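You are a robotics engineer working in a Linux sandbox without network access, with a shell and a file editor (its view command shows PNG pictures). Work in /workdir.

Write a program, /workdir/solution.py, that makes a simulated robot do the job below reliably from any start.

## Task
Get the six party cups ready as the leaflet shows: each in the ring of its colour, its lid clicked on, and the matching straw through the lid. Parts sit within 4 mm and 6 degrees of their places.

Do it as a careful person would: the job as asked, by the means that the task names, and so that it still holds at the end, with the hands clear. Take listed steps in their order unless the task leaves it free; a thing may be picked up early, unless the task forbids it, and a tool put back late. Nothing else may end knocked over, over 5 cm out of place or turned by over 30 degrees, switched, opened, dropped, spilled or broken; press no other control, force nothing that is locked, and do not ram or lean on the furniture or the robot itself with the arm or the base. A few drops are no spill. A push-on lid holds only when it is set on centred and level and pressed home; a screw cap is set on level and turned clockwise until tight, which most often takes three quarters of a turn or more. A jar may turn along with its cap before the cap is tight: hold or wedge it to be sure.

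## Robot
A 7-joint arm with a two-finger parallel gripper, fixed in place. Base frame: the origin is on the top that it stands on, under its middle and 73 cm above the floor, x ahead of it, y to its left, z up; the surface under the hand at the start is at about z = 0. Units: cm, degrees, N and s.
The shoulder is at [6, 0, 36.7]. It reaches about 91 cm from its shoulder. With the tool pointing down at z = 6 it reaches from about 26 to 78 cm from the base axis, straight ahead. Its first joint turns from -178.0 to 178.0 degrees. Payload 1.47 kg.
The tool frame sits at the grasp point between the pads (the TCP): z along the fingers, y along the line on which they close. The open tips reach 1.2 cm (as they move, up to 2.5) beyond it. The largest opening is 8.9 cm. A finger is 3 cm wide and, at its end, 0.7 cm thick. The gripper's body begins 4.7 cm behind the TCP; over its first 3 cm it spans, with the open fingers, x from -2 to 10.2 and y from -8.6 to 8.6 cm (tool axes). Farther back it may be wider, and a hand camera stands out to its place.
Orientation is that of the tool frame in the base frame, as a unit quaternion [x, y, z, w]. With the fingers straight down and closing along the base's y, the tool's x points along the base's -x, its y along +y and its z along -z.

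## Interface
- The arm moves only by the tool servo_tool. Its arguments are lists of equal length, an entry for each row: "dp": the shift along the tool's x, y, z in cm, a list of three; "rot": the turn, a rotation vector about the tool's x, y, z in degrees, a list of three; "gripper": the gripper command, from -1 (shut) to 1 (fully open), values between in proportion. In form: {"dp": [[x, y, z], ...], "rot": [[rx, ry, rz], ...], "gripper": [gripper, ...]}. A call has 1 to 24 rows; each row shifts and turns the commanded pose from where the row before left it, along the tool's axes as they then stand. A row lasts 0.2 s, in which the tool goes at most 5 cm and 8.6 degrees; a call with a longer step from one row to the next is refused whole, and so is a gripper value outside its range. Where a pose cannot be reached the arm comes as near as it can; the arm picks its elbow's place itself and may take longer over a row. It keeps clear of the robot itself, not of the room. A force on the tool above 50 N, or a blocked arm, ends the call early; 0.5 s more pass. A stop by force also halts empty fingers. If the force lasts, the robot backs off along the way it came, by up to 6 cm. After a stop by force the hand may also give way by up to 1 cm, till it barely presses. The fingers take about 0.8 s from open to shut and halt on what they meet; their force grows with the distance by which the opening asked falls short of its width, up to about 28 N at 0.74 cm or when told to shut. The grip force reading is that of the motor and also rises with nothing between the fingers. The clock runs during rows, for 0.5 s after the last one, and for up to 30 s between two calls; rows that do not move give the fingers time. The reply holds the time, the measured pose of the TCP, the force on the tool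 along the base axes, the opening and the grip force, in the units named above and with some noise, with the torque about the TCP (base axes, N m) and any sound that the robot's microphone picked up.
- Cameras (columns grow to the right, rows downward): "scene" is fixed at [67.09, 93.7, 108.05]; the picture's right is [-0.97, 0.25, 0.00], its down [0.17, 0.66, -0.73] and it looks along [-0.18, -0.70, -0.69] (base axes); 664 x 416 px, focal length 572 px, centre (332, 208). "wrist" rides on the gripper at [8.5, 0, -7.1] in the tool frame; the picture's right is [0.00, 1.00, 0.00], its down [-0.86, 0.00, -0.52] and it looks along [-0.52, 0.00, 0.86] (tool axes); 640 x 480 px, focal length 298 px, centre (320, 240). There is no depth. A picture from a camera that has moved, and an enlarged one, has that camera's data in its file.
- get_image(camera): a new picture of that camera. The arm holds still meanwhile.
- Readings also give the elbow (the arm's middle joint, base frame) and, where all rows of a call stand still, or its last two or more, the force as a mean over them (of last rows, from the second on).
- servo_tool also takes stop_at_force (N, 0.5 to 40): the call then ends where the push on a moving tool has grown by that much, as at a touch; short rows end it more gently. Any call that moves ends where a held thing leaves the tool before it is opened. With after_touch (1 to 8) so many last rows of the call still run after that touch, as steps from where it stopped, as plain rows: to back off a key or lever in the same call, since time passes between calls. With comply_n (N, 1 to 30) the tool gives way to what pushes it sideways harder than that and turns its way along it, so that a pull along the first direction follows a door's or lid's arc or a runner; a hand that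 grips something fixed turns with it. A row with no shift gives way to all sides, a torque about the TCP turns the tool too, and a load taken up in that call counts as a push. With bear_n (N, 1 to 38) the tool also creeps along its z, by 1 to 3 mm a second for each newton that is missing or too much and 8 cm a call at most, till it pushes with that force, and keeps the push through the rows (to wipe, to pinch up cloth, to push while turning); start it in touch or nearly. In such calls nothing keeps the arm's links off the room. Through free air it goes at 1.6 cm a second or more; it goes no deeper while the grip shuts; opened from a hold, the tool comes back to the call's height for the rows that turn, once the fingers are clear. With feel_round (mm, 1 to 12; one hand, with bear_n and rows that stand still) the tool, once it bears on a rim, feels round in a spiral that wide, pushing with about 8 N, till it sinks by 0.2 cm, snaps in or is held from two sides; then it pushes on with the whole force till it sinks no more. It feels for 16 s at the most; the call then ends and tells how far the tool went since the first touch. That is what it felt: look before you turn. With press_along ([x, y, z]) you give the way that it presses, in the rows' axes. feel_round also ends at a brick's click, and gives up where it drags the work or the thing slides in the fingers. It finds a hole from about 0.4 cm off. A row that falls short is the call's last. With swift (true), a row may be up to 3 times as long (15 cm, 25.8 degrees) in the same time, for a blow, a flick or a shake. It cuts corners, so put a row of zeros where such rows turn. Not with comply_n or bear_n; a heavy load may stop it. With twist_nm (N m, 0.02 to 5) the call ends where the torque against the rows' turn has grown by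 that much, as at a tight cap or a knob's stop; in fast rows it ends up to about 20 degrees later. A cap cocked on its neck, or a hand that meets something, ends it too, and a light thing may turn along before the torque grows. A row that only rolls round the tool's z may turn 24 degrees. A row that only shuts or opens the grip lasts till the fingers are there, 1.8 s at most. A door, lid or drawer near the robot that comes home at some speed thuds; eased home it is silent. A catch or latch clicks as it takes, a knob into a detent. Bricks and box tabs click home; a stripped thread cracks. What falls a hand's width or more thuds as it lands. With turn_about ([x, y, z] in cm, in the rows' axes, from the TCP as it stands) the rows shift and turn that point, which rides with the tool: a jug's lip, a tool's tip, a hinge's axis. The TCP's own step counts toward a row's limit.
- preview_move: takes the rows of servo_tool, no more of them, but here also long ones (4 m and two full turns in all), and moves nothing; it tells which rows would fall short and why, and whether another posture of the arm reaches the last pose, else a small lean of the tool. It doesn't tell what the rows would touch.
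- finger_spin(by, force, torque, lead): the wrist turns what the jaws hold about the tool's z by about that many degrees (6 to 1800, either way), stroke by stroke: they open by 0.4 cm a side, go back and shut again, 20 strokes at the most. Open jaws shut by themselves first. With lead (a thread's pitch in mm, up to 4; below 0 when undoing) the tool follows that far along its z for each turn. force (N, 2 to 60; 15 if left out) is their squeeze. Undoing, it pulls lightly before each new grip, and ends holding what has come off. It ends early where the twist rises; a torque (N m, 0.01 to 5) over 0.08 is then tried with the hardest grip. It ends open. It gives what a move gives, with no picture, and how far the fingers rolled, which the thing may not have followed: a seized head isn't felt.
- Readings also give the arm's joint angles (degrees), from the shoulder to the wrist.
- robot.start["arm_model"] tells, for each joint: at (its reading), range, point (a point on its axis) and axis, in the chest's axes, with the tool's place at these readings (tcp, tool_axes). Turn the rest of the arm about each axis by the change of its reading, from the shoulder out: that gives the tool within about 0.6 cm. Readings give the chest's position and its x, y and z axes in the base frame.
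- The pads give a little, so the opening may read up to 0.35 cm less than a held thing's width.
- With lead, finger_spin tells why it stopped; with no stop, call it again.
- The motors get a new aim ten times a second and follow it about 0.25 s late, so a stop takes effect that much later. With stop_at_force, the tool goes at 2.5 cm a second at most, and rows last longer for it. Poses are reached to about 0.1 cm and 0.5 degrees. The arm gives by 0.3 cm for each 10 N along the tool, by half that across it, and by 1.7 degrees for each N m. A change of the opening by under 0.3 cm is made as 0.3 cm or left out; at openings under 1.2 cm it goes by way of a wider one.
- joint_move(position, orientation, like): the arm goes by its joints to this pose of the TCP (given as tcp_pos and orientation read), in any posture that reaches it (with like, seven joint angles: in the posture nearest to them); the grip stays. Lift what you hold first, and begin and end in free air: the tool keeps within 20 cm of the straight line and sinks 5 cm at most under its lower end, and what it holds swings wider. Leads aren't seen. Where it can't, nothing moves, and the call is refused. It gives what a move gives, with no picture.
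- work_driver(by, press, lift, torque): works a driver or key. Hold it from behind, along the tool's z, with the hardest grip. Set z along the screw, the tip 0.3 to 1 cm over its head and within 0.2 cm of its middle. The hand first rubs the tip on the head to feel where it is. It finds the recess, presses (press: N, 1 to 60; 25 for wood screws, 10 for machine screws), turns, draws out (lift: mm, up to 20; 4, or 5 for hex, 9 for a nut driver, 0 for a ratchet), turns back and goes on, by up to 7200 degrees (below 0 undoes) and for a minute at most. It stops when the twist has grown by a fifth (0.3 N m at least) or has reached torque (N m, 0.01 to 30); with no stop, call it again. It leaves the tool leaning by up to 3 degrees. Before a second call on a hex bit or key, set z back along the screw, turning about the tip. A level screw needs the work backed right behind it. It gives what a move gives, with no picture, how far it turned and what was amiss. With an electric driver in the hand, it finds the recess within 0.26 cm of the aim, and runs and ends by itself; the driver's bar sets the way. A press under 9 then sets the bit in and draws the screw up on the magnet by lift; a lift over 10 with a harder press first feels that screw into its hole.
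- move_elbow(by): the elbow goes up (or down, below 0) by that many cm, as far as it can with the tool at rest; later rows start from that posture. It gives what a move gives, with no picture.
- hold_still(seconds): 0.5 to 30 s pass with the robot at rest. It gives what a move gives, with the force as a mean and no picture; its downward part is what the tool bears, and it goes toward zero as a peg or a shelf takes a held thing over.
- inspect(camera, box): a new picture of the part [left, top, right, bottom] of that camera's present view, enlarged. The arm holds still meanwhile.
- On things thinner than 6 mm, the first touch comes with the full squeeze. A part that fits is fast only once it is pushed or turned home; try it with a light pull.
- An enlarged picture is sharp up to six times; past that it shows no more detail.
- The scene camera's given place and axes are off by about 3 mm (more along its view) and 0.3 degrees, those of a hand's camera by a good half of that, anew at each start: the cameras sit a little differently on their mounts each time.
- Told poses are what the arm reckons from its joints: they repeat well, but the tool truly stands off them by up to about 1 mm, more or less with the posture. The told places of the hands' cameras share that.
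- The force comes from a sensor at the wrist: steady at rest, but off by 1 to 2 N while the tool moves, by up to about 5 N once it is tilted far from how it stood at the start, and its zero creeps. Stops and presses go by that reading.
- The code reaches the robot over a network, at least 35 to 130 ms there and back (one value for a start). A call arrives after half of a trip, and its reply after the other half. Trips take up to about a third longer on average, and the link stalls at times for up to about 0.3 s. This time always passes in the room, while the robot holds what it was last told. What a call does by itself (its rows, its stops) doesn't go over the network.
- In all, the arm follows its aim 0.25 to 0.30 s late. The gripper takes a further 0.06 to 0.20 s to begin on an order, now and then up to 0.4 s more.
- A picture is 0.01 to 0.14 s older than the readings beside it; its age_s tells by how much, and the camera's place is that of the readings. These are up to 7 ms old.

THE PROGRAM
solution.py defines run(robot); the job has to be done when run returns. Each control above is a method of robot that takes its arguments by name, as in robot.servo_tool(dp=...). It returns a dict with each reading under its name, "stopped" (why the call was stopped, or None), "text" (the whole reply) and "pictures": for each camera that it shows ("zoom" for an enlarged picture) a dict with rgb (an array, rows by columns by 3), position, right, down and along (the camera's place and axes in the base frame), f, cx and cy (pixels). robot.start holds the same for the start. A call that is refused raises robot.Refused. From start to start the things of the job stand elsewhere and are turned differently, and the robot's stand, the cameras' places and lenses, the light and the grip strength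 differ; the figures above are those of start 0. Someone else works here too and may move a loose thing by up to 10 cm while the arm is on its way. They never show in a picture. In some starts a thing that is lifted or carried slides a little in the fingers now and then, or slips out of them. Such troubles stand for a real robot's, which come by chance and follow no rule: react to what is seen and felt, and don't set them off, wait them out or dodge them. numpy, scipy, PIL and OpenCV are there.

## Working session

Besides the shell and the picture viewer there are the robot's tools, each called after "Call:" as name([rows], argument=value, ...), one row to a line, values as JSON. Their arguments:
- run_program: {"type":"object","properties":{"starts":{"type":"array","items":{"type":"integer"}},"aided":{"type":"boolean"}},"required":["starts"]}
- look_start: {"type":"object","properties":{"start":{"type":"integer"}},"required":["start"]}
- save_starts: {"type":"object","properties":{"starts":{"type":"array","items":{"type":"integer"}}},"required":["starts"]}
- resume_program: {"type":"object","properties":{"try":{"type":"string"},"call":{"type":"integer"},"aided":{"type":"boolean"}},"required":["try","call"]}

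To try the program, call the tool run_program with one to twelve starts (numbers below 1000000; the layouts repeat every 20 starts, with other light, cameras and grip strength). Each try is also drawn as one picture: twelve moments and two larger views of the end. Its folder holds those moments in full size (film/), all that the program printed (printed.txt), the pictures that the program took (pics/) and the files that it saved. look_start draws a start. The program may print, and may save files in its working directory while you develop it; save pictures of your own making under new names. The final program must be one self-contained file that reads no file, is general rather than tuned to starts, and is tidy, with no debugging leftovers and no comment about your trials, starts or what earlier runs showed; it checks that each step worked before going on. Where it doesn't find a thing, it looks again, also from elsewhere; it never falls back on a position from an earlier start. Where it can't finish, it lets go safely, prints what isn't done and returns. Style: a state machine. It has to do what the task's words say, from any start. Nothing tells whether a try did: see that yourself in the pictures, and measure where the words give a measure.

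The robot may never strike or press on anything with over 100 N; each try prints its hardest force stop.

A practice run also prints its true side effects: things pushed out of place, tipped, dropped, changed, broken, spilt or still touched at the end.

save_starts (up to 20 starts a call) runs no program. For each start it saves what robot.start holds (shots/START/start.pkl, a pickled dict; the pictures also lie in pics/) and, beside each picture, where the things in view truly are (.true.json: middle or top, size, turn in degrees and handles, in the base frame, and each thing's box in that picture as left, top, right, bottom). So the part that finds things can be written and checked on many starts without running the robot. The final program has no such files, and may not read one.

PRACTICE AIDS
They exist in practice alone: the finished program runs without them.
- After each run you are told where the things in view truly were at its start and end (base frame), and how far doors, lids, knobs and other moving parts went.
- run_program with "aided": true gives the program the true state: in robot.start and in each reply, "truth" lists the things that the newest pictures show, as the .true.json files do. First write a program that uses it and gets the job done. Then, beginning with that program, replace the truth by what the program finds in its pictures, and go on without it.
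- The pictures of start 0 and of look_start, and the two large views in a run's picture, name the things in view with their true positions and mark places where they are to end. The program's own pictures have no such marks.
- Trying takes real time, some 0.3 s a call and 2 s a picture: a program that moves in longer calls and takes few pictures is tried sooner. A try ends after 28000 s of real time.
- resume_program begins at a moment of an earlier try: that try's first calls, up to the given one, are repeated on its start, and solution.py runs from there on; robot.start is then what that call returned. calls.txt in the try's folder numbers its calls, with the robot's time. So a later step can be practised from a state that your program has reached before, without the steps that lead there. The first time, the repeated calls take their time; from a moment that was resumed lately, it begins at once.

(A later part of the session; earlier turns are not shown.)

```bash
cd /workdir; cat src/f_hand.py
```

```text
# ---------------------------------------------------------------- the robot's controls

class Hand:
    """Moves, grips and looks, and keeps the latest readings."""

    def __init__(self, robot, arm):
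        self.robot, self.arm = robot, arm
        self.camera = Camera()
        self.asked = self.width = FULL_GAP
        self.heard, self.dropped = "", False
        self.idle = np.zeros((2, 3))
        self.note(robot.start)
        eye = told_pose(robot.start["pictures"]["wrist"])
        self.behind_eye = Pose(eye.to_local(self.pose.p), eye.R.T @ self.pose.R)

    def note(self, reply):
        self.pose = Pose(np.array(reply["tcp_pos"], float), Rotation.from_quat(reply["orientation"]).as_matrix())
        self.gap, self.squeeze, self.stopped = reply["finger_gap"], reply["gripper_force"], reply["stopped"]
        self.load, self.twist = np.array([reply.get("mean force", reply["wrist_force"]), reply["torque"]]) - self.idle
        self.dropped |= "left the tool" in (self.stopped or "")
        self.joints = np.array(reply["joint angles"], float)
        self.heard += " ".join(line for line in reply["text"].splitlines() if line.startswith("heard"))

    def rows(self, path, still):
        """The rows that lead from the present pose along a path and then stand still."""
        p, R = np.vstack([self.pose.p, path.p]), np.vstack([self.pose.R[None], path.R])
        back, rest = R[:-1].swapaxes(1, 2), np.zeros((still, 3))
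        return {"dp": np.vstack([(back @ np.diff(p, axis=0)[..., None])[..., 0], rest]).tolist(),
                "rot": np.vstack([turn_of(back @ R[1:]), rest]).tolist(),
                "gripper": [2 * self.asked / FULL_GAP - 1] * (len(path.p) + still)}

    def servo(self, path, still=1, **options):
        self.note(self.robot.servo_tool(**self.rows(path, still), **options))

    def follow(self, path):
        """Go along a path through free air, and keep the elbow up on the way."""
        for piece in np.array_split(np.arange(len(path.p)), -(-len(path.p) // 18)):
            if self.falls_short(path[piece]):
                self.raise_elbow(0.0)
                if self.falls_short(path[piece]):
                    raise Trouble("the arm cannot follow the route")
            self.servo(path[piece])
            if self.stopped:
                raise Trouble(f"the move was stopped: {self.stopped}")
            if np.linalg.norm(self.pose.p - path.p[piece[-1]]) > 1.0:
                raise Trouble("the arm fell short")
            self.raise_elbow(5.0)

    def falls_short(self, path):
        return "would fall short" in self.robot.preview_move(**self.rows(path, 0))

    def raise_elbow(self, slack):
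        """Swing the elbow back up if it has drifted aside by more than slack."""
        best = self.arm.solve(self.pose[None])[1][0, 3]
        elbow = self.arm.forward(self.joints[None])[1][0, 3]
        if np.linalg.norm(elbow - best) > slack:
            self.note(self.robot.move_elbow(by=30))

    def glide(self, target, step=2.5):
        """Go straight to a pose nearby."""
        path = straight(self.pose, target, step)
        for piece in np.array_split(np.arange(len(path.p)), -(-len(path.p) // 22)):
            self.servo(path[piece])
            if self.stopped:
                raise Trouble(f"the move was stopped: {self.stopped}")
        if np.linalg.norm(self.pose.p - target.p) > 0.8:
            raise Trouble("the arm fell short")

    def settle(self, target, point, tolerance):
        """Go to a pose and correct what is left over at this point of the tool."""
        self.glide(target)
        for _ in range(3):
            miss = target.to_base(point) - self.pose.to_base(point)
            if np.linalg.norm(miss) < tolerance:
                break
            self.glide(self.pose.moved(0.7 * miss))

    def feel(self, target, force, step=0.5):
        """Go straight toward a pose until something is touched; tells whether it was."""
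        path = straight(self.pose, target, max(step, np.linalg.norm(target.p - self.pose.p) / 21))
        self.servo(path, stop_at_force=force)
        return bool(self.stopped)

    def touch_down(self, target):
        """Creep toward a pose till the tips touch, and ease off."""
        if self.feel(target, 2.5, 0.08):
            self.nudge(0.06 * EZ)

    def nudge(self, shift):
        """Shift the arm's aim, also under load, and read the force at rest."""
        self.servo(self.pose.moved(shift)[None], still=3)

    def tare(self):
        """Take the force and the torque at rest as zero."""
        self.nudge(np.zeros(3))
        self.idle += [self.load, self.twist]
        self.load, self.twist = np.zeros((2, 3))

    def grip(self, gap):
        self.asked = gap
        self.servo(self.pose[None], still=0)

    def seize(self, width):
        """Close hard on a lid's hub, gently on a thin wall, and on a straw by small degrees till it is just felt."""
        self.width, self.dropped = width, False
        if width > 2 * STRAW_RADIUS:
            self.grip(width - 0.55 if width > 2 * HUB_RADIUS else 0.0)
            return
        for gap in PINCHES:
            self.grip(1.4)
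            self.grip(gap)
            if self.squeeze > 0.55:
                break

    def empty(self):
        """Whether the fingers surely hold nothing. A straw may be held too lightly to be felt."""
        return self.dropped or not -0.47 < self.gap - self.width < 0.2

    def holds(self):
        return self.squeeze > 0.35 and not self.empty()

    def twisted(self):
        """Whether the arm has strayed far from the posture that the routes are planned for."""
        return np.abs(self.arm.solve(self.pose[None])[0][0] - self.joints).max() > 45

    def swing_to(self, pose):
        """Go by the joints to a pose in free air, into the posture with the elbow up."""
        self.note(self.robot.joint_move(position=pose.p.tolist(), orientation=Rotation.from_matrix(pose.R).as_quat().tolist(),
                                        like=self.arm.solve(pose[None])[0][0].tolist()))

    def shoot(self):
        """A picture, with the tool's pose and the fingers' gap at that moment."""
        picture = self.robot.get_image(camera="wrist")["pictures"]["wrist"]
        eye = told_pose(picture)
        self.pose = Pose(eye.to_base(self.behind_eye.p), eye.R @ self.behind_eye.R)
        return picture, self.pose, self.gap

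    def look(self):
        return View(*self.shoot(), self.camera)
```

```bash
cd /workdir; cat src/g_job.py
```

```text
# ---------------------------------------------------------------- the job

SURVEY_RADIUS, SURVEY_HEIGHT = 38.0, 40.0
SURVEY = ((-70, -90), (-25, -90), (20, -90), (45, 90), (0, 90), (-45, 90))
CALIBRATION = ((120, 0), (40, 10), (-40, -10), (-120, 0))
HUB_LEVEL = LID_SEATED + LID_HEIGHT
ENTRY = {"cup": CARRIER_TOP + 0.8, "lid": RIM_LEVEL + 0.6, "straw": HUB_LEVEL + 0.6}
MOST_STATES, MOST_TROUBLES = 110, 14


class Job:
    """The state machine: each state is a method that returns the next state."""

    def __init__(self, robot):
        arm = Arm(robot.start)
        self.robot, self.hand, self.scene = robot, Hand(robot, arm), Scene()
        self.planner = Planner(arm, self.scene)
        self.steps = [(kind, colour) for kind in KINDS for colour in COLOURS]
        self.step = self.part = self.grasp = self.held = self.goal = self.yaw = self.way_back = self.straw_end = None
        self.overview, self.inspected, self.errand = [], False, False
        self.states, self.troubles = Counter(), Counter()

    def run(self):
        state = self.wake
        while state:
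            self.states[self.step] += 1
            if self.states[self.step] > MOST_STATES or self.troubles[self.step] > MOST_TROUBLES:
                state = self.give_up
            try:
                state = state()
            except (Trouble, self.robot.Refused, np.linalg.LinAlgError) as trouble:
                print(f"Trouble: {trouble}.")
                self.troubles[self.step] += 1
                state = self.recover
            self.planner.whim = min(0.2 * self.troubles[self.step], 1.5)

    def travel(self, pose):
        self.way_back = None
        self.hand.follow(self.planner.route(self.hand.pose, pose, self.hand.gap, self.held))

    def look_at(self, point, distance, side, lean=0.0):
        self.travel(self.planner.viewpoint(point, distance, side, lean, self.held))
        return self.hand.look()

    # Getting to know the table.

    def wake(self):
        self.hand.glide(self.hand.pose.moved(max(SURVEY_HEIGHT - 2 - self.hand.pose.p[2], 0.5) * EZ))
        self.straighten()
        return self.survey

    def straighten(self):
        self.hand.swing_to(from_polar([SURVEY_RADIUS, bearing(self.hand.pose.p), SURVEY_HEIGHT, 0, 0, 0]))

    def sweep(self):
        """Pictures of the whole table from high up."""
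        shots = []
        for azimuth, side in SURVEY:
            azimuth += self.planner.whim * self.planner.chance.uniform(-8, 8)
            self.travel(from_polar([SURVEY_RADIUS, azimuth, SURVEY_HEIGHT, side, 0, 0]))
            shots.append(self.hand.shoot())
        if not self.overview:
            self.hand.camera.balance([shot[0] for shot in shots])
        return [View(*shot, self.hand.camera) for shot in shots]

    def survey(self):
        self.scene = self.planner.scene = Scene()
        self.overview = self.sweep()
        self.scene.map(self.overview)
        return self.calibrate

    def calibrate(self):
        scene, camera = self.scene, self.hand.camera
        views = [self.look_at(scene.carrier.at(0, 0, CARRIER_TOP), 28, side, lean) for side, lean in CALIBRATION]
        carrier = calibrate(views, scene.carrier, camera)
        if carrier.score < 0.6:
            raise Trouble("the carrier's rings are not seen well")
        for view in self.overview:
            view.remount(camera.mount)
        scene.map(self.overview)
        scene.carrier, scene.homes = carrier, [part.placed(part.foot, EZ) for part in scene.loose if part.tilt < 5]
        return self.choose

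    # Finding a part.

    def choose(self):
        left = [step for step in self.steps if step not in self.scene.placed]
        if not left:
            return self.finish if self.inspected else self.inspect
        self.step = left[0]
        self.goal = self.scene.goal(*self.step)
        parts = [part for part in self.scene.loose if part.name == self.goal.name]
        if self.scene.lost or not parts:
            return self.search
        self.part = min(parts, key=lambda part: apart(part.foot, self.goal.foot))
        return self.approach

    def look_round(self, point, distance, sides=(-100, 0, 100)):
        return [self.look_at(point, distance, side) for side in sides]

    def search(self):
        """Look for a part round where it was lost, and then all over the table."""
        scene = self.scene
        wanted = scene.lost.pop() if scene.lost else scene.likely_place(self.goal)
        centre = np.r_[wanted.middle[:2], 3.0]
        views = self.look_round(centre, 36)
        found = scene.find(wanted, views, centre, 26) or scene.find(wanted, views + self.sweep(), np.array([35.0, -5.0, 0.0]), 55)
        if not found:
            raise Trouble(f"the {wanted.name} is not to be seen")
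        scene.loose.append(found)
        return self.choose

    def locate(self, view, part, slack):
        """Measure a loose part from near by, allowing for about this much of a shift."""
        others = self.scene.near(part)
        guesses, floor = [part], None
        if part.kind == "straw" and not part.fallen:
            floor = part.foot[2] + RACK_TOP
            grid = level_grid(part.foot, 1.6 * slack, 0.1, 0.0)
            response = straw_response([view], part.colour, grid, part.foot[2], floor)
            guesses.append(part.placed(grid.reshape(-1, 3)[response.argmax()] + part.foot[2] * EZ, EZ))
        elif part.kind == "straw":
            guesses += [part.placed(part.foot + k * slack * unit(np.cross(EZ, part.axis)), part.axis) for k in (-0.6, 0.6)]
        elif part.kind == "lid":
            guesses += [lid for lid in detect_lids(view, part.foot, 2, part.foot[2], most=3) if apart(lid.foot, part.foot) < 3]
        elif not part.fallen and part.foot[2] < 1.5:
            guesses += detect_cups(view, part.colour, self.scene.backdrop(view))
        shift, lift, tilt = {"cup": (1.0, 0.25, 8), "lid": (0.5, 0.15, 5), "straw": (0.5, 0.08, 1.5)}[part.kind]
        spread, spans = slack * np.array([shift, shift, lift]), pixels(view, part, shift * np.array([0.8, 0.5, 0.25, 0, 0]))

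        def refit(guess):
            return fit_part([view], guess, spread, slack * tilt, spans, others=others, floor=floor)

        seen = max(map(refit, guesses), key=lambda fit: fit.score)
        if part.kind == "cup":
            seen = best_tilt(seen, refit, CUP_HEIGHT, (9, 18))
        if seen.score < CONVINCING[part.kind]:
            self.scene.lose(part)
            raise Trouble(f"the {part.name} is not where it was")
        moved = np.linalg.norm(seen.middle - part.middle) > 1.2 * slack or angle_between(seen.axis, part.axis) > 6
        part.foot, part.axis, part.score = seen.foot, seen.axis, seen.score
        return not moved

    # Taking it.

    def approach(self):
        """Go to a part. One that cannot be taken to its goal as it lies, or that is in the way, is first moved elsewhere."""
        hand, part, planner = self.hand, self.part, self.planner
        direct = planner.grasp(part, self.goal) if part.name == self.goal.name else None
        spare = None if direct and direct.cost < 10 else planner.grasp(part)
        self.grasp = direct if not spare or direct and direct.cost < spare.cost + 10 else spare
        self.errand = self.grasp is spare
        if not self.grasp:
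            self.part = planner.blocker(part)
            if self.part:
                return self.approach
            self.scene.lose(part)
            raise Trouble(f"there is no room to grasp the {part.name}")
        part.foot, part.axis = self.grasp.part.foot, self.grasp.part.axis
        hand.asked = opening(girth(self.grasp.hold))
        self.travel(self.grasp.pose.backed(STANDOFF))
        return self.take if self.locate(hand.look(), part, 1.0) else self.approach

    def take(self):
        hand, part, grasp = self.hand, self.part, self.grasp
        grasp.follow(part)
        self.way_back = grasp.pose.backed(STANDOFF)
        short = 0.7 * grasp.grounded
        hand.settle(grasp.pose.backed(4.5), np.zeros(3), 0.15)
        if hand.feel(grasp.pose.backed(short), 6.0):
            raise Trouble(f"the fingers met something at the {part.name}")
        if not self.locate(hand.look(), part, 0.4):
            raise Trouble(f"the {part.name} has moved")
        grasp.follow(part)
        hand.settle(grasp.pose.backed(short), np.zeros(3), 0.1)
        if grasp.grounded:
            hand.touch_down(grasp.pose.moved(-0.15 * EZ))
        sideways = hand.pose.R[:, 1]
        held = part.seen_from(hand.pose.moved((part.at(-grasp.hold.foot @ grasp.hold.axis) - hand.pose.p) @ sideways * sideways))
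        hand.seize(girth(grasp.hold))
        if not hand.holds():
            hand.grip(opening(hand.width))
            raise Trouble(f"the fingers missed the {part.name}")
        self.held, self.way_back = held, hand.pose.moved(grasp.way_out * STANDOFF)
        self.scene.loose.remove(part)
        hand.glide(self.way_back, 2.0)
        return self.put_down if self.errand else self.carry

    def write_off(self):
        """Take the held part as lost."""
        part, self.held = self.held.carried_by(self.hand.pose), None
        self.scene.lose(part)
        raise Trouble(f"the {part.name} has left the fingers")

    def check_hold(self, view):
        """Measure how the held part sits in the fingers; tells whether that is about as before."""
        before = self.held.carried_by(view.tool)
        seen = fit_held(view, before)
        shown = seen.score > CONVINCING[seen.kind]
        if self.hand.empty() or not (shown or self.hand.holds()):
            self.write_off()
        if not shown:
            raise Trouble(f"the {seen.name} is not seen well in the fingers")
        self.held = seen.seen_from(view.tool)
        return angle_between(seen.axis, before.axis) < 6

    # Putting it in its place.

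    def pose_at(self, height):
        """The tool's pose with the held part over its goal and its foot at this height."""
        return poses_for(self.held, self.goal.placed(np.r_[self.goal.foot[:2], height], self.goal.axis), self.yaw)

    def foot_height(self):
        return self.held.carried_by(self.hand.pose).foot[2]

    def in_hand(self, view):
        return [self.held.carried_by(view.tool)] if self.held else []

    def carry(self):
        self.goal = self.scene.goal(*self.step)
        self.yaw, cost = self.planner.placing(self.held, self.goal)
        if not np.isfinite(cost) or self.held.kind == "straw" and not STRAW_LEANS[0] - 7 < lean_of(self.held) < STRAW_LEANS[1] + 10:
            return self.put_down
        above = self.pose_at(self.goal.foot[2] + self.scene.clear_rise(self.goal))
        self.travel(above.moved(aside_for_look(self.held, above)))
        view = self.hand.look()
        steady = self.check_hold(view)
        rings = self.check_carrier([view])
        if not (rings if self.held.kind == "cup" else self.check_base(view)) and not self.inspected:
            return self.inspect
        before, self.goal = self.goal, self.scene.goal(*self.step)
        return self.line_up if steady and apart(before.foot, self.goal.foot) < 1.0 else self.carry

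    def check_carrier(self, views, guess=None):
        parts = self.scene.parts() + [part for view in views for part in self.in_hand(view)]
        carrier = fit_carrier(views, guess or self.scene.carrier, parts)
        if carrier.score > 0.4:
            self.scene.move_carrier(carrier)
        return carrier.score > 0.4

    def check_base(self, view):
        """Measure the cup that a lid goes on, or the lid that a straw goes through."""
        kind, colour = self.step
        return self.check_placed([view], KINDS[KINDS.index(kind) - 1], colour)

    def check_placed(self, views, kind, colour):
        """Measure a part that stands in the carrier; tells whether it sits as it should."""
        part = self.scene.placed[kind, colour]
        others = [other for other in self.scene.near(part) if apart(other.foot, part.foot) > 3 or other.top[2] > part.top[2]]
        others += [held for view in views for held in self.in_hand(view)]
        floor = {"cup": CARRIER_TOP + 0.3, "lid": None, "straw": HUB_LEVEL + 0.2}[kind]
        pivot, spread, play, slant = ((HUB_LEVEL - STRAW_SEATED, (0.1, 0.1, 0.3), 1.0, 9) if kind == "straw"
                                      else (part.length, (0.3, 0.3, 0.06), 0.5, 6))

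        def refit(guess):
            return fit_part(views, guess, spread, 1.5, pixels(views[0], part, (0.5, 0.3, 0, 0)), pivot, others=others, floor=floor)

        seen = refit(part.placed(part.at(pivot) - pivot * EZ, EZ))
        if kind == "straw":
            seen = best_tilt(seen, refit, pivot, (3,))
        off = np.linalg.norm(seen.at(pivot) - self.scene.goal(kind, colour).at(pivot))
        sits = seen.score > 0.3 and seen.tilt < slant and off < play
        if sits:
            self.scene.placed[kind, colour] = seen
        return sits

    def line_up(self):
        hand, kind = self.hand, self.held.kind
        self.way_back = self.pose_at(self.foot_height())
        hand.glide(self.way_back)
        if kind == "straw":
            return self.aim_straw
        hand.glide(self.pose_at(ENTRY[kind] + 1.0))
        if not self.check_hold(hand.look()):
            raise Trouble(f"the {self.held.name} has swung in the fingers")
        hand.settle(self.pose_at(ENTRY[kind]), self.held.foot, 0.15)
        return self.set_cup if kind == "cup" else self.fit_lid

    def set_cup(self):
        if not self.hand.feel(self.pose_at(CARRIER_FLOOR + 0.4), 5.0):
            self.hand.feel(self.pose_at(CARRIER_FLOOR - 0.3), 3.0, 0.12)
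        if self.foot_height() > CARRIER_FLOOR + 0.45:
            raise Trouble("the cup does not go down into its ring")
        return self.release

    def fit_lid(self):
        """Lower the lid over the rim. Where it catches, the torque tells on which side it has to go."""
        hand = self.hand
        for _ in range(7):
            hand.settle(self.pose_at(RIM_LEVEL + 0.3), self.held.foot, 0.06)
            hand.tare()
            lowered = 0.0
            for depth in (self.foot_height() - RIM_LEVEL + 0.25, 0.15, 0.12):
                hand.nudge(-depth * EZ)
                lowered += depth
                if hand.load[2] > 2.2:
                    break
            if hand.empty():
                break
            if self.foot_height() < LID_RESTING + 0.25:
                return self.press_lid
            twist = 100 * hand.twist - np.cross(self.held.carried_by(hand.pose).foot - hand.pose.p, hand.load)
            self.goal = self.goal.placed(self.goal.foot + 0.1 * unit(np.cross(EZ, twist)), EZ)
            hand.nudge(lowered * EZ)
            self.check_hold(hand.look())
        raise Trouble("the lid does not go over the cup's rim")

    def press_lid(self):
        """Press step by step till the lid clicks, and keep the arm from yielding sideways."""
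        hand = self.hand
        start, pushed, drift, hand.heard = hand.pose.p, np.zeros(3), np.zeros(3), ""
        while "snap" not in hand.heard and hand.load[2] < 40 and pushed[2] > -3.5:
            drift = 0.5 * drift + (0.7 * (start - hand.pose.p) + 0.012 * hand.load) * [1, 1, 0]
            shift = drift.clip(-0.2, 0.2) - 0.25 * EZ
            hand.nudge(shift)
            pushed += shift
        hand.nudge(pushed * (hand.pose.p[2] - start[2] - pushed[2]) / min(pushed[2], -0.25))
        if "snap" not in hand.heard:
            raise Trouble("the lid did not click")
        return self.release

    def sighted(self, height, level):
        """The pose with the straw's tip at this height, on the line of sight to the lid's axis at that level.

        A picture tells the tip's distance least well, and on this line that does not matter.
        """
        pose = self.pose_at(level)
        sight = pose.R @ (self.held.foot - CAMERA_AT)
        return pose.moved((height - level) * sight / sight[2])

    def aim_straw(self):
        """Measure the tip against the white of the lid beside the hub, and the hole in the same picture."""
        hand, before = self.hand, self.held.foot
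        pose = self.sighted(HUB_LEVEL + 1.6, LID_SEATED + LID_DISC)
        hand.glide(pose.moved((HUB_RADIUS + LID_RADIUS) / 2 * pose.R[:, 1]))
        view = hand.look()
        if not self.check_hold(view):
            raise Trouble(f"the {self.held.name} has swung in the fingers")
        if self.check_base(view):
            self.goal = self.scene.goal(*self.step)
        self.straw_end = upper_end(view, self.held)
        return self.thread_straw if np.linalg.norm(self.held.foot - before) < 0.8 else self.aim_straw

    def thread_straw(self):
        """Put the tip a little way into the hole and go on down. A straw that misses slides up in the fingers."""
        hand, held = self.hand, self.held
        hand.glide(self.sighted(HUB_LEVEL + 1.2, HUB_LEVEL))
        hand.settle(self.sighted(ENTRY["straw"], HUB_LEVEL), held.foot, 0.06)
        blocked = hand.feel(self.sighted(HUB_LEVEL - 0.5, HUB_LEVEL), 4.0, 0.15) or hand.feel(self.pose_at(HUB_LEVEL - 1.5), 4.0, 0.2)
        if not blocked and upper_end(hand.look(), held) < max(self.straw_end, STRAW_LENGTH) + 0.85:
            fingers = hand.pose.to_base(box_corners((-1.5, 1.5), (0,), (tip_reach(hand.gap),)))[:, 2].min()
            hand.feel(self.pose_at(max(STRAW_SEATED - 0.4, self.foot_height() - fingers + HUB_LEVEL + 0.4)), 4.0)
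            if self.foot_height() < HUB_LEVEL - 6:
                return self.release
        slide = min(HUB_LEVEL - self.foot_height(), (PALM - held.top[2]) / min(held.axis[2], -0.1))
        self.held = held.placed(held.at(slide), held.axis)
        raise Trouble("the straw missed the hole")

    def let_go(self):
        self.hand.grip(opening(self.hand.width))
        self.held, self.way_back = None, self.hand.pose.moved(STANDOFF * EZ)

    def release(self):
        self.let_go()
        self.scene.placed[self.step], self.inspected = self.goal, False
        self.hand.glide(self.way_back)
        return self.choose if self.check_placed([self.hand.look()], *self.step) else self.inspect

    def inspect(self):
        """Look at the carrier from several sides. What does not sit as it should has to be done again."""
        scene = self.scene
        centre = scene.carrier.at(0, 0, LID_SEATED)
        views = self.look_round(centre, 28)
        if not (self.check_carrier(views) or self.check_carrier(views, search_carrier(views, centre, 16))):
            raise Trouble("the carrier is not to be seen")
        for colour in self.step[1:] if self.held else COLOURS:
            for kind in [kind for kind in reversed(KINDS) if (kind, colour) in scene.placed]:
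                top = scene.placed[kind, colour].top
                if self.check_placed(views, kind, colour) or self.check_placed(self.look_round(top, 24, (140, 50, -50)), kind, colour):
                    break
                scene.lose(scene.placed.pop((kind, colour)))
        self.inspected = True
        if self.held:
            return self.carry if scene.ready_for(*self.step) else self.put_down
        return self.choose

    # When things go wrong.

    def recover(self):
        """Get back into free air, see what is in the fingers, and go on from there."""
        hand = self.hand
        way_back, self.way_back = self.way_back, None
        hand.glide(way_back or hand.pose.moved(np.clip(SURVEY_HEIGHT - hand.pose.p[2], 0.1, 3) * EZ))
        if hand.twisted():
            with suppress(Trouble):
                hand.glide(hand.pose.moved(max(SURVEY_HEIGHT - 12 - hand.pose.p[2], 0.1) * EZ))
            self.straighten()
        if not self.scene.homes:
            return self.survey
        if not self.held:
            return self.choose
        if self.errand or not self.step or self.troubles[self.step] % 4 == 0:
            return self.put_down
        self.check_hold(hand.look())
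        return self.carry

    def put_down(self):
        """Leave the held part at a free place, to take it anew."""
        hand, held = self.hand, self.held
        if hand.empty():
            self.write_off()
        self.errand = True
        self.goal, self.yaw = self.planner.resting_place(held, self.scene.goal(held.kind, held.colour or COLOURS[0]))
        self.travel(self.pose_at(self.goal.foot[2] + STANDOFF))
        self.way_back = hand.pose
        if not hand.feel(self.pose_at(self.goal.foot[2] + 0.6), 5.0):
            hand.feel(self.pose_at(self.goal.foot[2] - MAT_TOP - 0.3), 3.0, 0.12)
        self.scene.lose(held.carried_by(hand.pose))
        self.let_go()
        hand.glide(self.way_back)
        return self.choose

    def give_up(self):
        """Leave out the present step and those that build on it."""
        if not self.step:
            return self.finish()
        kind, colour = self.step
        self.steps = [step for step in self.steps if step[1] != colour or KINDS.index(step[0]) < KINDS.index(kind)]
        self.step = None
        return self.put_down if self.held else self.choose

    def finish(self):
        with suppress(Trouble, self.robot.Refused):
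            if self.held:
                self.put_down()
            self.travel(from_polar([SURVEY_RADIUS, bearing(self.hand.pose.p), SURVEY_HEIGHT, 0, 0, 0]))
        left = [f"{colour} {kind}" for kind in KINDS for colour in COLOURS if (kind, colour) not in self.scene.placed]
        print("Not done: " + ", ".join(left) + "." if left else "All six cups are ready.")


def run(robot):
    Job(robot).run()
```

```bash
cd /workdir; cat src/d_plan.py src/e_scene.py
```

```text
# ---------------------------------------------------------------- the arm and what it may hit

class Arm:
    """The arm's kinematics, for many poses at once, in the posture with the elbow up."""

    def __init__(self, start):
        model = start["arm_model"]
        chest = Pose(np.array(start["chest position"]), np.array(start["chest axes"]).T)
        self.rest = np.array(model["at"])
        self.points = chest.to_base(model["point"])
        self.axes = unit(np.array(model["axis"]) @ chest.R.T)
        self.tool = Pose(chest.to_base(model["tcp"]), chest.R @ np.array(model["tool_axes"]).T)
        self.skews = np.array([np.cross(np.eye(3), axis) for axis in self.axes])

    def forward(self, joints):
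        """The tool's poses, and a point on each joint's axis with that axis."""
        R, shift = np.tile(np.eye(3), (len(joints), 1, 1)), np.zeros((len(joints), 3))
        points, axes = [], []
        for point, axis, skew, angle in zip(self.points, self.axes, self.skews, np.radians(joints - self.rest).T):
            points.append(R @ point + shift)
            axes.append(R @ axis)
            R = R @ (np.eye(3) + np.sin(angle)[:, None, None] * skew + (1 - np.cos(angle))[:, None, None] * (skew @ skew))
            shift = points[-1] - R @ point
        return Pose(R @ self.tool.p + shift, R @ self.tool.R), np.stack(points, 1), np.stack(axes, 1)

    def solve(self, poses):
        """Joint angles, joint places and strain for these poses; the strain is endless out of reach."""
        polar = to_polar(poses)
        joints = np.tile([0.0, 10, 0, 120, 0, 50, 0], (len(polar), 1))
        joints[:, 0], joints[:, 6] = polar[:, 1], -polar[:, 3]
        ease = np.array([1, 1, 0.1, 1, 1, 1, 1])
        for _ in range(16):
            tool, points, axes = self.forward(joints)
            miss = np.hstack([poses.p - tool.p, 20 * np.radians(turn_of(poses.R @ tool.R.swapaxes(1, 2)))])
            slopes = np.concatenate([np.cross(axes, tool.p[:, None] - points), 20 * axes], 2) * ease[:, None]
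            step = np.degrees(slopes @ np.linalg.solve(slopes.swapaxes(1, 2) @ slopes + np.eye(6), miss[..., None]))[..., 0]
            joints += ease * step / np.maximum(np.abs(step).max(1, keepdims=True) / 25, 1)
        stretch = np.linalg.norm(points[:, 4] - SHOULDER, axis=1)
        strain = (excess(stretch, 59.5, 63.8) + excess(joints[:, 3], 166, 178) + excess(-joints[:, 1], 45, 65)
                  + excess(np.abs(joints[:, 4]), 30, 110) + excess(np.abs(joints[:, 6]), 140, 170)
                  + excess(np.abs(joints[:, 2]), 5, 40) + excess(-joints[:, 5], -28, -8))
        return joints, points, np.where(np.linalg.norm(miss, axis=1) < 0.2, strain, np.inf)


def excess(value, free, limit):
    """A cost that is nil up to free, grows to 2 at the limit and is endless past it."""
    share = np.maximum((value - free) / (limit - free), 0)
    return np.where(share > 1, np.inf, 2 * share ** 2)


def to_polar(poses):
    """Poses as radius and bearing about the first axis, height, the camera's side and the tool's tilt."""
    x, y = (poses.p - SHOULDER)[..., 0], (poses.p - SHOULDER)[..., 1]
    azimuth = np.degrees(np.arctan2(y, x))
    local = turn(np.multiply.outer(-azimuth, EZ)) @ poses.R @ TOOL_DOWN
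    up = local[..., 2]
    tilt = unit(np.cross(EZ, up)) * np.degrees(np.arccos(np.clip(up[..., 2:], -1, 1)))
    side = turn_of(turn(-tilt) @ local)[..., 2]
    return np.stack([np.hypot(x, y), azimuth, poses.p[..., 2], side, tilt[..., 0], tilt[..., 1]], -1)


def from_polar(polar):
    radius, azimuth, z, side, tilt_x, tilt_y = np.moveaxis(np.asarray(polar, float), -1, 0)
    swing = turn(np.multiply.outer(azimuth, EZ))
    tilt = turn(np.stack([tilt_x, tilt_y, 0 * z], -1))
    place = SHOULDER * [1, 1, 0] + radius[..., None] * swing[..., 0] + z[..., None] * EZ
    return Pose(place, swing @ tilt @ turn(np.multiply.outer(side, EZ)) @ TOOL_DOWN)


@dataclass
class Solid:
    """A box of three half sizes, or a cylinder along its z of a radius and a half height."""
    pose: Pose
    half: tuple

    def distance(self, points):
        local = np.abs(self.pose.to_local(points))
        if len(self.half) == 2:
            local = np.stack([np.hypot(local[..., 0], local[..., 1]), local[..., 2]], -1)
        beyond = local - self.half
        return np.linalg.norm(np.maximum(beyond, 0), axis=-1) + np.minimum(beyond.max(-1), 0)


def upright(centre, half, yaw=0.0):
    return Solid(Pose(np.asarray(centre, float), turn(yaw * EZ)), half)


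def part_solids(part):
    pieces = {"cup": [(0, CUP_HEIGHT / 2, (CUP_RIM + CUP_FOOT) / 2), (CUP_HEIGHT / 2, CUP_HEIGHT, CUP_RIM)],
              "lid": [(0, LID_DISC, LID_RADIUS), (LID_DISC, LID_HEIGHT, HUB_RADIUS)],
              "straw": [(0, STRAW_LENGTH, STRAW_RADIUS)]}[part.kind]
    axes = align(EZ, part.axis)
    return [Solid(Pose(part.at((low + high) / 2), axes), (radius, (high - low) / 2)) for low, high, radius in pieces]


TABLE = upright((0, 0, -20), (200, 200, 20))
STAND = [upright((0.15, 4.2, 8.4), (13.65, 17.3, 1.7)), upright((6, 0, 11.3), (6.8, 1.3)),
         upright((6, 0, 19), (5.8, 9)), upright((6, 0, 35), (8.5, 9)), upright((-10.8, 16.7, 60), (4, 50))]


def hand_balls(gap):
    """Balls (x, y, z, radius) that cover the hand, in the tool frame."""
    tip, half = tip_reach(gap), gap / 2
    finger = [(x, half + 0.4, tip - z, 0.45) for x in (-1.1, 0, 1.1) for z in (0.45, 1.5, 2.5, 3.5)]
    finger += [(x, half + y, tip - z, radius) for x in (-0.6, 0.6)
               for y, z, radius in ((1.1, 4.6, 1.05), (1.8, 5.3, 1.2), (2.6, 6.1, 1.55))]
    finger += [(0, half / 2 + 3.05, tip / 2 - 7.6, 1.8), (0, 2.0, -12, 3.2), (-4.4, 1, -13, 1.7), (-4.4, 1, -15, 1.7)]
    finger += [(0, y, z, 2.25) for y in (1, 3) for z in (-6.7, -9)]
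    middle = [(0, 0, z, 4.4) for z in (-14, -17, -21, -25)]
    camera = [(9.1, 0, -8.1, 2.25), (6.8, 0, -10, 1.3), (4.8, 0, -11.6, 1.3)]
    return np.vstack([finger, np.array(finger) * [1, -1, 1, 1], middle, camera])


def part_balls(part):
    if part.kind == "straw":
        return np.c_[part.at(np.linspace(0.4, STRAW_LENGTH, 16)), np.full(16, 0.45)]
    rings = [(0.45, LID_RADIUS)] if part.kind == "lid" else zip((0.45, 2.3, 4.3, 6.3, 8.1), np.linspace(CUP_FOOT, CUP_RIM, 5))
    centres = np.vstack([circle(part.at(height), part.axis, radius - 0.4, 14)[0] for height, radius in rings])
    return np.c_[centres, np.full(len(centres), 0.45)]


def crowding(poses, balls, solids, wanted, least):
    """For each pose, a cost of the balls' nearness to the solids; endless where they come within least."""
    centres = poses.p[:, None] + balls[:, :3] @ poses.R.swapaxes(1, 2)
    size = (np.linalg.norm(balls[:, :3], axis=1) + balls[:, 3]).max()
    cost = np.zeros(len(centres))
    for solid in solids:
        near = solid.distance(poses.p) < size + wanted
        if near.any():
            cost[near] += excess(-(solid.distance(centres[near]) - balls[:, 3]).min(1), -wanted, -least)
    return cost


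# ---------------------------------------------------------------- planning

def nominal_hold(kind, lean, lower=0.0, grounded=False):
    """A part in the tool frame as it is to be held: the fingers at this angle to its axis, and this much lower than usual.

    A lid is taken by its hub, or from its open side by its skirt. A straw that lies on something is
    taken with the pads' lowest corner.
    """
    sine, cosine = np.sin(np.radians(lean)), np.cos(np.radians(lean))
    if kind == "lid" and cosine < 0:
        height, point = 0.35, (0, 0, tip_reach(2 * LID_RADIUS) - 0.7)
    elif kind == "lid":
        aside = np.clip(-2.0 * sine, -0.7, 0.7)
        height, point = LID_DISC + 0.17 + (1.5 - abs(aside)) * abs(sine), (aside, 0, tip_reach(2 * HUB_RADIUS))
    elif kind == "cup":
        height, point = CUP_HEIGHT - 0.6, (0, 0, 0.3)
    elif grounded:
        corner = np.array([1.5 * np.sign(lean), 0, tip_reach(2 * STRAW_RADIUS)])
        height, point = STRAW_LENGTH - 1.2, corner - STRAW_RADIUS * np.sign(lean) * np.array([cosine, 0, sine])
    else:
        height, point = STRAW_LENGTH - 1.4, (0, 0, 0.6)
    axis = np.array([sine, 0, -cosine])
    return Part(kind, None, point - (height - lower) * axis, axis)


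def lean_of(held):
    return float(np.degrees(np.arctan2(held.axis[0], -held.axis[2])))


def girth(held):
    """How wide a held part is between the fingers."""
    if held.kind == "cup":
        return 2 * float(np.interp(1.7 - held.foot @ held.axis, (0, CUP_HEIGHT), (CUP_FOOT, CUP_RIM)))
    return 2 * (STRAW_RADIUS if held.kind == "straw" else LID_RADIUS if held.axis[2] > 0 else HUB_RADIUS)


def opening(width):
    """The fingers' gap round a part of this width."""
    return max(width + 1.5, 2.6)


def working_holds(part):
    """(price, lean, lower) of the holds with which a part can be fitted in its place."""
    low, high = STRAW_LEANS if part.kind == "straw" else (-60 - 25 * part.fallen, 60 + 25 * part.fallen)
    return [(LEAN_PRICE[part.kind] * (abs(lean) / 20) ** 1.5 + (max(-lean - 25 - 25 * part.fallen, 0) / 8) ** 2
             + (part.kind == "straw") * 3 * (max(lean - 10, 0) / 10) ** 2, lean, 0.0) for lean in range(low, high + 1, 5)]


def spare_holds(part):
    """(price, lean, lower) of the holds with which a part can be moved elsewhere or turned over."""
    if part.kind == "lid":
        return [(abs(wrap(lean - 145 * (part.tilt > 90))) / 15, lean, 0.0) for lean in range(-175, 180, 10)]
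    leans, places = (range(-150, 151, 15), (0, 2.3, 4.6, 6.9)) if part.kind == "cup" else (range(-90, 1, 15), (0, 3, 6))
    return [(((abs(lean) - part.tilt) / 40) ** 2 + abs(lower - places[1]) / 6, lean, lower) for lean in leans for lower in places]


def poses_for(held, goal, yaws):
    """Tool poses that make a held part coincide with a goal, with the camera on the side of each yaw."""
    level = align(TOOL_DOWN @ held.axis, EZ) @ TOOL_DOWN
    R = align(EZ, goal.axis) @ turn(np.multiply.outer(yaws, EZ)) @ level
    return Pose(goal.foot - R @ held.foot, R)


def aside_for_look(held, poses):
    """The level shift that brings what is under a held part into the camera's view."""
    distance = max({"cup": 3.5, "lid": 4.0, "straw": 2.0}[held.kind] + lean_of(held) / 11, 0)
    return -distance * unit(np.cross(poses.R[..., 1], -EZ))


def straight(start, end, step=3.5):
    """Poses along a straight line, without the first, with shorter steps at both ends."""
    swing = turn_of(end.R @ start.R.T)
    shares = eased(max(np.linalg.norm(end.p - start.p) / step, np.linalg.norm(swing) / 7))
    return Pose(start.p + np.outer(shares, end.p - start.p), turn(np.outer(shares, swing)) @ start.R)


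def eased(steps):
    count = int(np.ceil(steps))
    weights = np.r_[0.5, np.ones(count - 1), 0.5] if count > 1 else np.ones(1)
    return np.cumsum(weights) / weights.sum()


def polar_path(corners):
    """Poses along the lines between polar corners, without the first."""
    rows = []
    for start, end in zip(corners, corners[1:]):
        change = end - start
        length = np.linalg.norm([change[0], np.radians(change[1]) * max(start[0], end[0]), change[2]])
        swing = abs(change[1] + change[3]) + np.linalg.norm(change[4:]) + abs(change[1]) * np.radians(np.hypot(*end[4:]) + np.hypot(*start[4:]))
        if length > 0.01 or swing > 0.01 or not rows:
            rows.append(start + np.outer(eased(max(length / 3.8, swing / 7.5)), change))
    return from_polar(np.vstack(rows))


@dataclass
class Grasp:
    """How to take a part: the hold, the tool's pose, the way out, and whether the tips go down to what it lies on."""
    part: Part
    hold: Part
    pose: Pose
    way_out: np.ndarray
    grounded: bool
    cost: float

    def follow(self, seen):
        """Adapt to a better measure of the part's pose."""
        R = align(self.pose.R @ self.hold.axis, seen.axis) @ self.pose.R
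        self.pose = Pose(seen.foot - R @ self.hold.foot, R)


class Planner:
    """Chooses grasps, viewpoints and routes that the arm reaches with room to spare."""

    def __init__(self, arm, scene):
        self.arm, self.scene = arm, scene
        self.chance = np.random.default_rng(0)
        self.whim = 0.0

    def strain(self, poses):
        """The cost of the arm's posture, and of its forearm's nearness to the tall things."""
        _, points, strain = self.arm.solve(poses)
        forearm = np.stack([points[:, 3] + share * (points[:, 4] - points[:, 3]) for share in (0.4, 0.7, 1.0)], 1)
        for solid in self.scene.furniture():
            strain = strain + excess(-solid.distance(forearm).min(1), -9.0, -6.0)
        return strain

    def side_cost(self, poses):
        return 0.12 * (to_polar(poses)[:, 3] / 90) ** 2 + self.whim * self.chance.random(len(poses.p))

    def grasp_at(self, part, hold, grounded, solids):
        """The best grasp of a part with this hold."""
        yaws = np.degrees(np.arctan2(part.axis[1], part.axis[0])) + np.arange(0, 360, 7.5)
        poses = poses_for(hold, part, yaws)
        hand, checked = hand_balls(opening(girth(hold))), poses.moved(0.7 * grounded * EZ)
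        cost = np.max([crowding(checked.backed(back), hand, solids, 2.2, 0.3) for back in (0, 2.5, 5, STANDOFF)], 0)
        if part.tilt > 60:
            cost += excess(np.abs(poses.R[:, 2, 1]), 0.0, 0.3 if grounded else 0.8)
        if not np.isfinite(cost.min()):
            return None
        cost += self.side_cost(poses) + self.strain(poses) + self.strain(poses.backed(STANDOFF))
        up = EZ if part.fallen else part.axis
        sunk = not part.fallen and min(solid.distance(part.at(0.5)) for solid in solids) < 0
        ways = [unit(up - share * (poses.R[..., 2] + up)) for share in ((0.0,) if sunk else (0.0, 1.0, 1.5))]
        lifts = np.array([np.max([np.maximum(crowding(poses.moved(way * rise), hand_balls(girth(hold)), solids, 2.0, 0.2),
                                             crowding(poses.moved(way * rise), part_balls(hold), solids, 2.0, -0.7))
                                  for rise in np.linspace(4.6 if sunk else 2.5, STANDOFF, 3)], 0) for way in ways])
        best = int(np.argmin(cost + lifts.min(0)))
        return Grasp(part, hold, poses[best], ways[lifts[:, best].argmin()][best], grounded, float(cost[best] + lifts[:, best].min()))

    def placing(self, held, goal):
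        """The best side for the camera while a held part is put at its goal, and the cost of it."""
        yaws = bearing(goal.foot) + np.arange(-165, 181, 7.5)
        poses = poses_for(held, goal, yaws)
        above = poses.moved(self.scene.clear_rise(goal) * EZ)
        look = above.moved(aside_for_look(held, above))
        under = [part for part in self.scene.placed.values() if apart(part.foot, goal.foot) < CUP_RIM]
        hand, solids = hand_balls(opening(girth(held))), self.scene.solids(without=under)
        cost = np.max([crowding(each, hand, solids, 2.2, 0.3) for each in (poses, poses.moved(3 * EZ), above, look)], 0)
        if np.isfinite(cost.min()):
            cost += self.side_cost(poses) + np.max([self.strain(each) for each in (poses, above, look)], 0)
            cost += crowding(look, part_balls(held), solids, 1.5, 0.5)
        return yaws[cost.argmin()], float(cost.min())

    def grasp(self, part, goal=None, without=()):
        """The best grasp for taking a part to its goal or, with no goal, just for moving it; or None."""
        solids, manners = self.scene.solids(without=[part, *without]), [(part, False)]
        if part.kind == "straw" and part.fallen:
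            manners = [(end, grounded) for end in (part, part.flipped()) for grounded in (False, True)]
        best, least = None, np.inf
        for price, lean, lower in sorted(working_holds(part) if goal else spare_holds(part)):
            for end, grounded in manners:
                hold = nominal_hold(part.kind, lean, lower, grounded)
                grasp = self.grasp_at(end, hold, grounded, solids) if price + grounded < least else None
                if grasp and grasp.cost + price + grounded < least:
                    grasp.cost += price + grounded + (self.placing(hold, goal)[1] if goal else 0)
                    if grasp.cost < least:
                        best, least = grasp, grasp.cost
        return best

    def blocker(self, part):
        """The nearest of the loose cups and lids that keep the hand from a part, or None."""
        others = [other for other in self.scene.near(part) if other in self.scene.loose and other.kind != "straw"]
        if others and self.grasp(part, without=others):
            return min(others, key=lambda other: apart(other.middle, part.middle))
        return None

    def resting_place(self, held, goal):
        """Where to leave a held part so that it is easily taken to its goal, and the camera's side for it."""
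        doubtful = []
        for place in self.scene.resting_places(held):
            yaw, cost = self.placing(held, place)
            if cost < 6:
                grasp = self.grasp(place, goal) if place.fallen and held.kind != "lid" else None
                doubtful.append((grasp.cost if grasp else np.inf, len(doubtful), place, yaw))
                if not place.fallen or held.kind == "lid" or len(doubtful) == 6:
                    break
        if not doubtful:
            raise Trouble(f"there is no room to put the {held.name} down")
        return min(doubtful)[2:]

    def viewpoint(self, point, distance, side=0.0, lean=0.0, held=None):
        """A pose from which the camera sees a point, as near as can be to this side and lean."""
        sides, leans = (grid.ravel() for grid in np.meshgrid(np.arange(-150, 151, 15), np.arange(-30, 51, 10)))
        R = tool_axes(bearing(point) + sides, leans)
        balls = self.balls(FULL_GAP, held)
        for farther in (0, 5, 10, 16):
            poses = Pose(point - R @ (CAMERA_AT + (distance + farther) * LINE_OF_SIGHT), R)
            cost = ((sides - side) / 70) ** 2 + ((leans - lean) / 22) ** 2 + self.whim * self.chance.random(len(R))
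            cost += self.strain(poses) + crowding(poses, balls, self.scene.solids(), 5.0, 2.5)
            if np.isfinite(cost.min()):
                return poses[cost.argmin()]
        raise Trouble("there is no place to look from")

    @staticmethod
    def balls(gap, held):
        return np.vstack([hand_balls(gap), part_balls(held)]) if held else hand_balls(gap)

    def route(self, start, end, gap, held=None):
        """Up, round the robot and down: the lowest such path that keeps well clear."""
        first, last = to_polar(start), to_polar(end)
        balls, solids = self.balls(gap, held), self.scene.solids()
        ends = min(max(crowding(pose[None], balls, solids, 3.0, -1.0)[0] for pose in (start, end)), 2.0)
        best, best_cost = None, np.inf
        for rise in (None, 0, 3, 6, 10, 14, 19, 25):
            for radii in ((0, 99), (27, 99), (30, 48)):
                corners = [first, last]
                if rise is not None:
                    height = min(max(first[2], last[2]) + rise, max(first[2], last[2], 46))
                    corners[1:1] = [np.r_[np.clip(c[0], *radii), c[1], height, c[3:]] for c in (first, last)]
                path = polar_path(corners)
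                dense = Pose(np.vstack([path.p, (path.p[1:] + path.p[:-1]) / 2]), np.vstack([path.R, path.R[1:]]))
                cost = 0.02 * len(path.p) + self.whim * self.chance.random()
                if cost < best_cost:
                    nearness = crowding(dense, balls, solids, 3.0, -1.0)
                    cost += 6 * max(nearness.max() - ends, 0) + 0.6 * nearness.sum()
                if cost < best_cost and np.isfinite(crowding(dense, balls, solids, 1.0, 0.1).max()):
                    cost += self.strain(path).max()
                    if cost < best_cost:
                        best, best_cost = path, cost
        if best is None:
            raise Trouble("there is no clear route")
        return best


# ---------------------------------------------------------------- what is known of the table

class Scene:
    """The fixtures, the loose parts, and the parts that have been put in the carrier."""

    def __init__(self):
        self.carrier = self.rack = self.leaflet = None
        self.loose, self.lost, self.homes = [], [], []
        self.placed = {}

    def map(self, views):
        """Find the fixtures and the parts as they stand at the start."""
        self.carrier = fit_carrier(views, search_carrier(views, (35, 0), 50))
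        self.rack, straws = search_rack(views, (25, -30), 50)
        self.leaflet = search_leaflet(views, self.rack)
        lids = distinct([lid for view in views for lid in detect_lids(view, self.rack.centre, 35) if lid.score > 0.72], 4)
        cups = []
        for colour in COLOURS:
            found = [cup for view in views for cup in detect_cups(view, colour, self.backdrop(view)) if cup.score > 0.3]
            cups += distinct(found, 3)[:1]
        self.loose = cups + lids[:6] + straws

    def find(self, wanted, views, centre, half):
        """The likeliest sighting of a part that is not among the known ones, if there is any."""
        if wanted.kind == "lid":
            found = find_lids(views, centre, half, self.parts())
        elif wanted.kind == "cup":
            found = find_cups(views, wanted.colour, self.parts())
        else:
            found = find_straws(views, wanted.colour, self.parts())
            racked = [fit_part(views, wanted.placed(hole.foot, EZ), 0.3, 1.5, (5, 3, 2), others=self.near(hole), floor=RACK_TOP + 0.6)
                      for hole in self.free_holes() if any(view.sees(hole.top) for view in views)]
            found = [straw for straw in racked if straw.score > 0.55] or found
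        found = [part for part in found if part.score > CONVINCING[part.kind] and on_table(part.middle)]
        return max(found, key=lambda part: part.score, default=None)

    def lose(self, part):
        self.loose = [other for other in self.loose if other is not part]
        self.lost.append(part)

    def likely_place(self, wanted):
        places = [home.foot for home in self.homes if home.kind == wanted.kind]
        return wanted.placed(np.mean(places, 0), EZ) if places else wanted

    def free_holes(self):
        """The places in the rack that are empty now."""
        return [home for home in self.homes if home.kind == "straw" and all(apart(other.middle, home.foot) > 2 for other in self.loose)]

    def free_spots(self):
        """Points with much room round them, within the area in which the set was laid out."""
        area = cv2.convexHull(np.float32([home.foot[:2] for home in self.homes] + [self.carrier.centre[:2]]))
        points = level_grid(self.carrier.centre, 60, 2.0, 2.0).reshape(-1, 3)
        inside = np.array([cv2.pointPolygonTest(area, (x, y), True) for x, y, _ in points])
        room = np.min([solid.distance(points) for solid in self.solids() if solid is not TABLE], 0)
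        merit = np.minimum(np.minimum(room, inside + 9), 13) - np.array([abs(reach(point) - 45) for point in points]) / 10
        spots = []
        for index in np.argsort(-merit):
            if len(spots) < 4 and inside[index] > -2 and room[index] > 4 and all(apart(points[index], spot) > 6 for spot in spots):
                spots.append(points[index])
        return spots

    def resting_places(self, part):
        """Poses in which a part may be let go, the handiest first. A lid let go at a slant drops flat."""
        places = [part.placed(hole.foot, EZ) for hole in self.free_holes() if part.kind == "straw"]
        spots, solids = self.free_spots(), [solid for solid in self.solids() if solid is not TABLE]
        for tilt in {"cup": (0, 86, 180), "lid": (0, 45, 65, 80, 180), "straw": (90, 55)}[part.kind]:
            for spot in spots:
                for yaw in (180, 120, -120, 60, -60, 0) if tilt % 180 else (0,):
                    axis = turn(tilt * heading(bearing(spot) + yaw + 90)) @ EZ
                    place = part.placed(spot - part.length / 2 * axis, axis)
                    points = np.vstack([part_hull(place), place.top])
                    if min(solid.distance(points).min() for solid in solids) > 1.5:
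                        places.append(place.placed(place.foot + (MAT_TOP - points[:, 2].min()) * EZ, axis))
        return places

    def near(self, part):
        return [other for other in self.parts() if other is not part and apart(other.middle, part.middle) < 17]

    def ready_for(self, kind, colour):
        return all((under, colour) in self.placed for under in KINDS[:KINDS.index(kind)])

    def goal(self, kind, colour):
        """Where a part belongs, given what already stands under it."""
        height = {"cup": CARRIER_FLOOR, "lid": LID_SEATED, "straw": STRAW_SEATED}[kind]
        under = self.placed.get(({"lid": "cup", "straw": "lid"}.get(kind), colour))
        centre = under.top if under else self.carrier.slot(colour)
        return Part(kind, None if kind == "lid" else colour, np.r_[centre[:2], height], EZ)

    def clear_rise(self, goal):
        """How far above its goal a part hangs while the place is looked at."""
        return STANDOFF if goal.fallen else {"cup": 10.5, "lid": 5.0, "straw": 17.0}[goal.kind]

    def parts(self):
        return self.loose + list(self.placed.values())

    def move_carrier(self, carrier):
        """Take a new pose of the carrier, with all that stands in it."""
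        old, new = (Pose(each.at(0, 0, 0), turn(each.yaw * EZ)) for each in (self.carrier, carrier))
        self.placed = {step: part.seen_from(old).carried_by(new) for step, part in self.placed.items()}
        self.carrier = carrier

    def backdrop(self, view):
        """A mask of the carrier's top, whose rings have the parts' colours."""
        x, y = CARRIER_HALF
        return view.outline([np.array([self.carrier.at(a, b, CARRIER_TOP) for a in (-x, x) for b in (-y, y)])])

    def furniture(self):
        """The leaflet, the wall behind it and the wall past the rack's far end."""
        if self.leaflet is None:
            return []
        leaflet, slope = self.leaflet, np.radians(LEAFLET_SLOPE)
        depth, height = LEAFLET_HEIGHT * np.cos(slope), LEAFLET_HEIGHT * np.sin(slope)
        sheet = Pose(leaflet.at(depth / 2 + 1, 0, height / 2), turn(leaflet.yaw * EZ) @ turn(-LEAFLET_SLOPE * EY))
        side = np.sign(heading(leaflet.yaw + 90)[:2] @ (self.rack.centre - leaflet.centre))
        return [Solid(sheet, (LEAFLET_HEIGHT / 2 + 0.8, LEAFLET_WIDTH / 2 + 0.5, 1.5)),
                upright(leaflet.at(depth + 20, 0, 0), (20, 200, 200), leaflet.yaw),
                upright(self.rack.at(0, side * 55, 0), (200, 20, 200), self.rack.yaw)]

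    def solids(self, without=()):
        solids = STAND + self.furniture() + [TABLE]
        if self.carrier:
            solids.append(upright(self.carrier.at(0, 0, 0), CARRIER_HALF + (CARRIER_TOP,), self.carrier.yaw))
        if self.rack:
            solids.append(upright(self.rack.at(0, 0, 0), (1.6, 14.0, RACK_TOP), self.rack.yaw))
        return solids + [solid for part in self.parts() if part not in without for solid in part_solids(part)]
```

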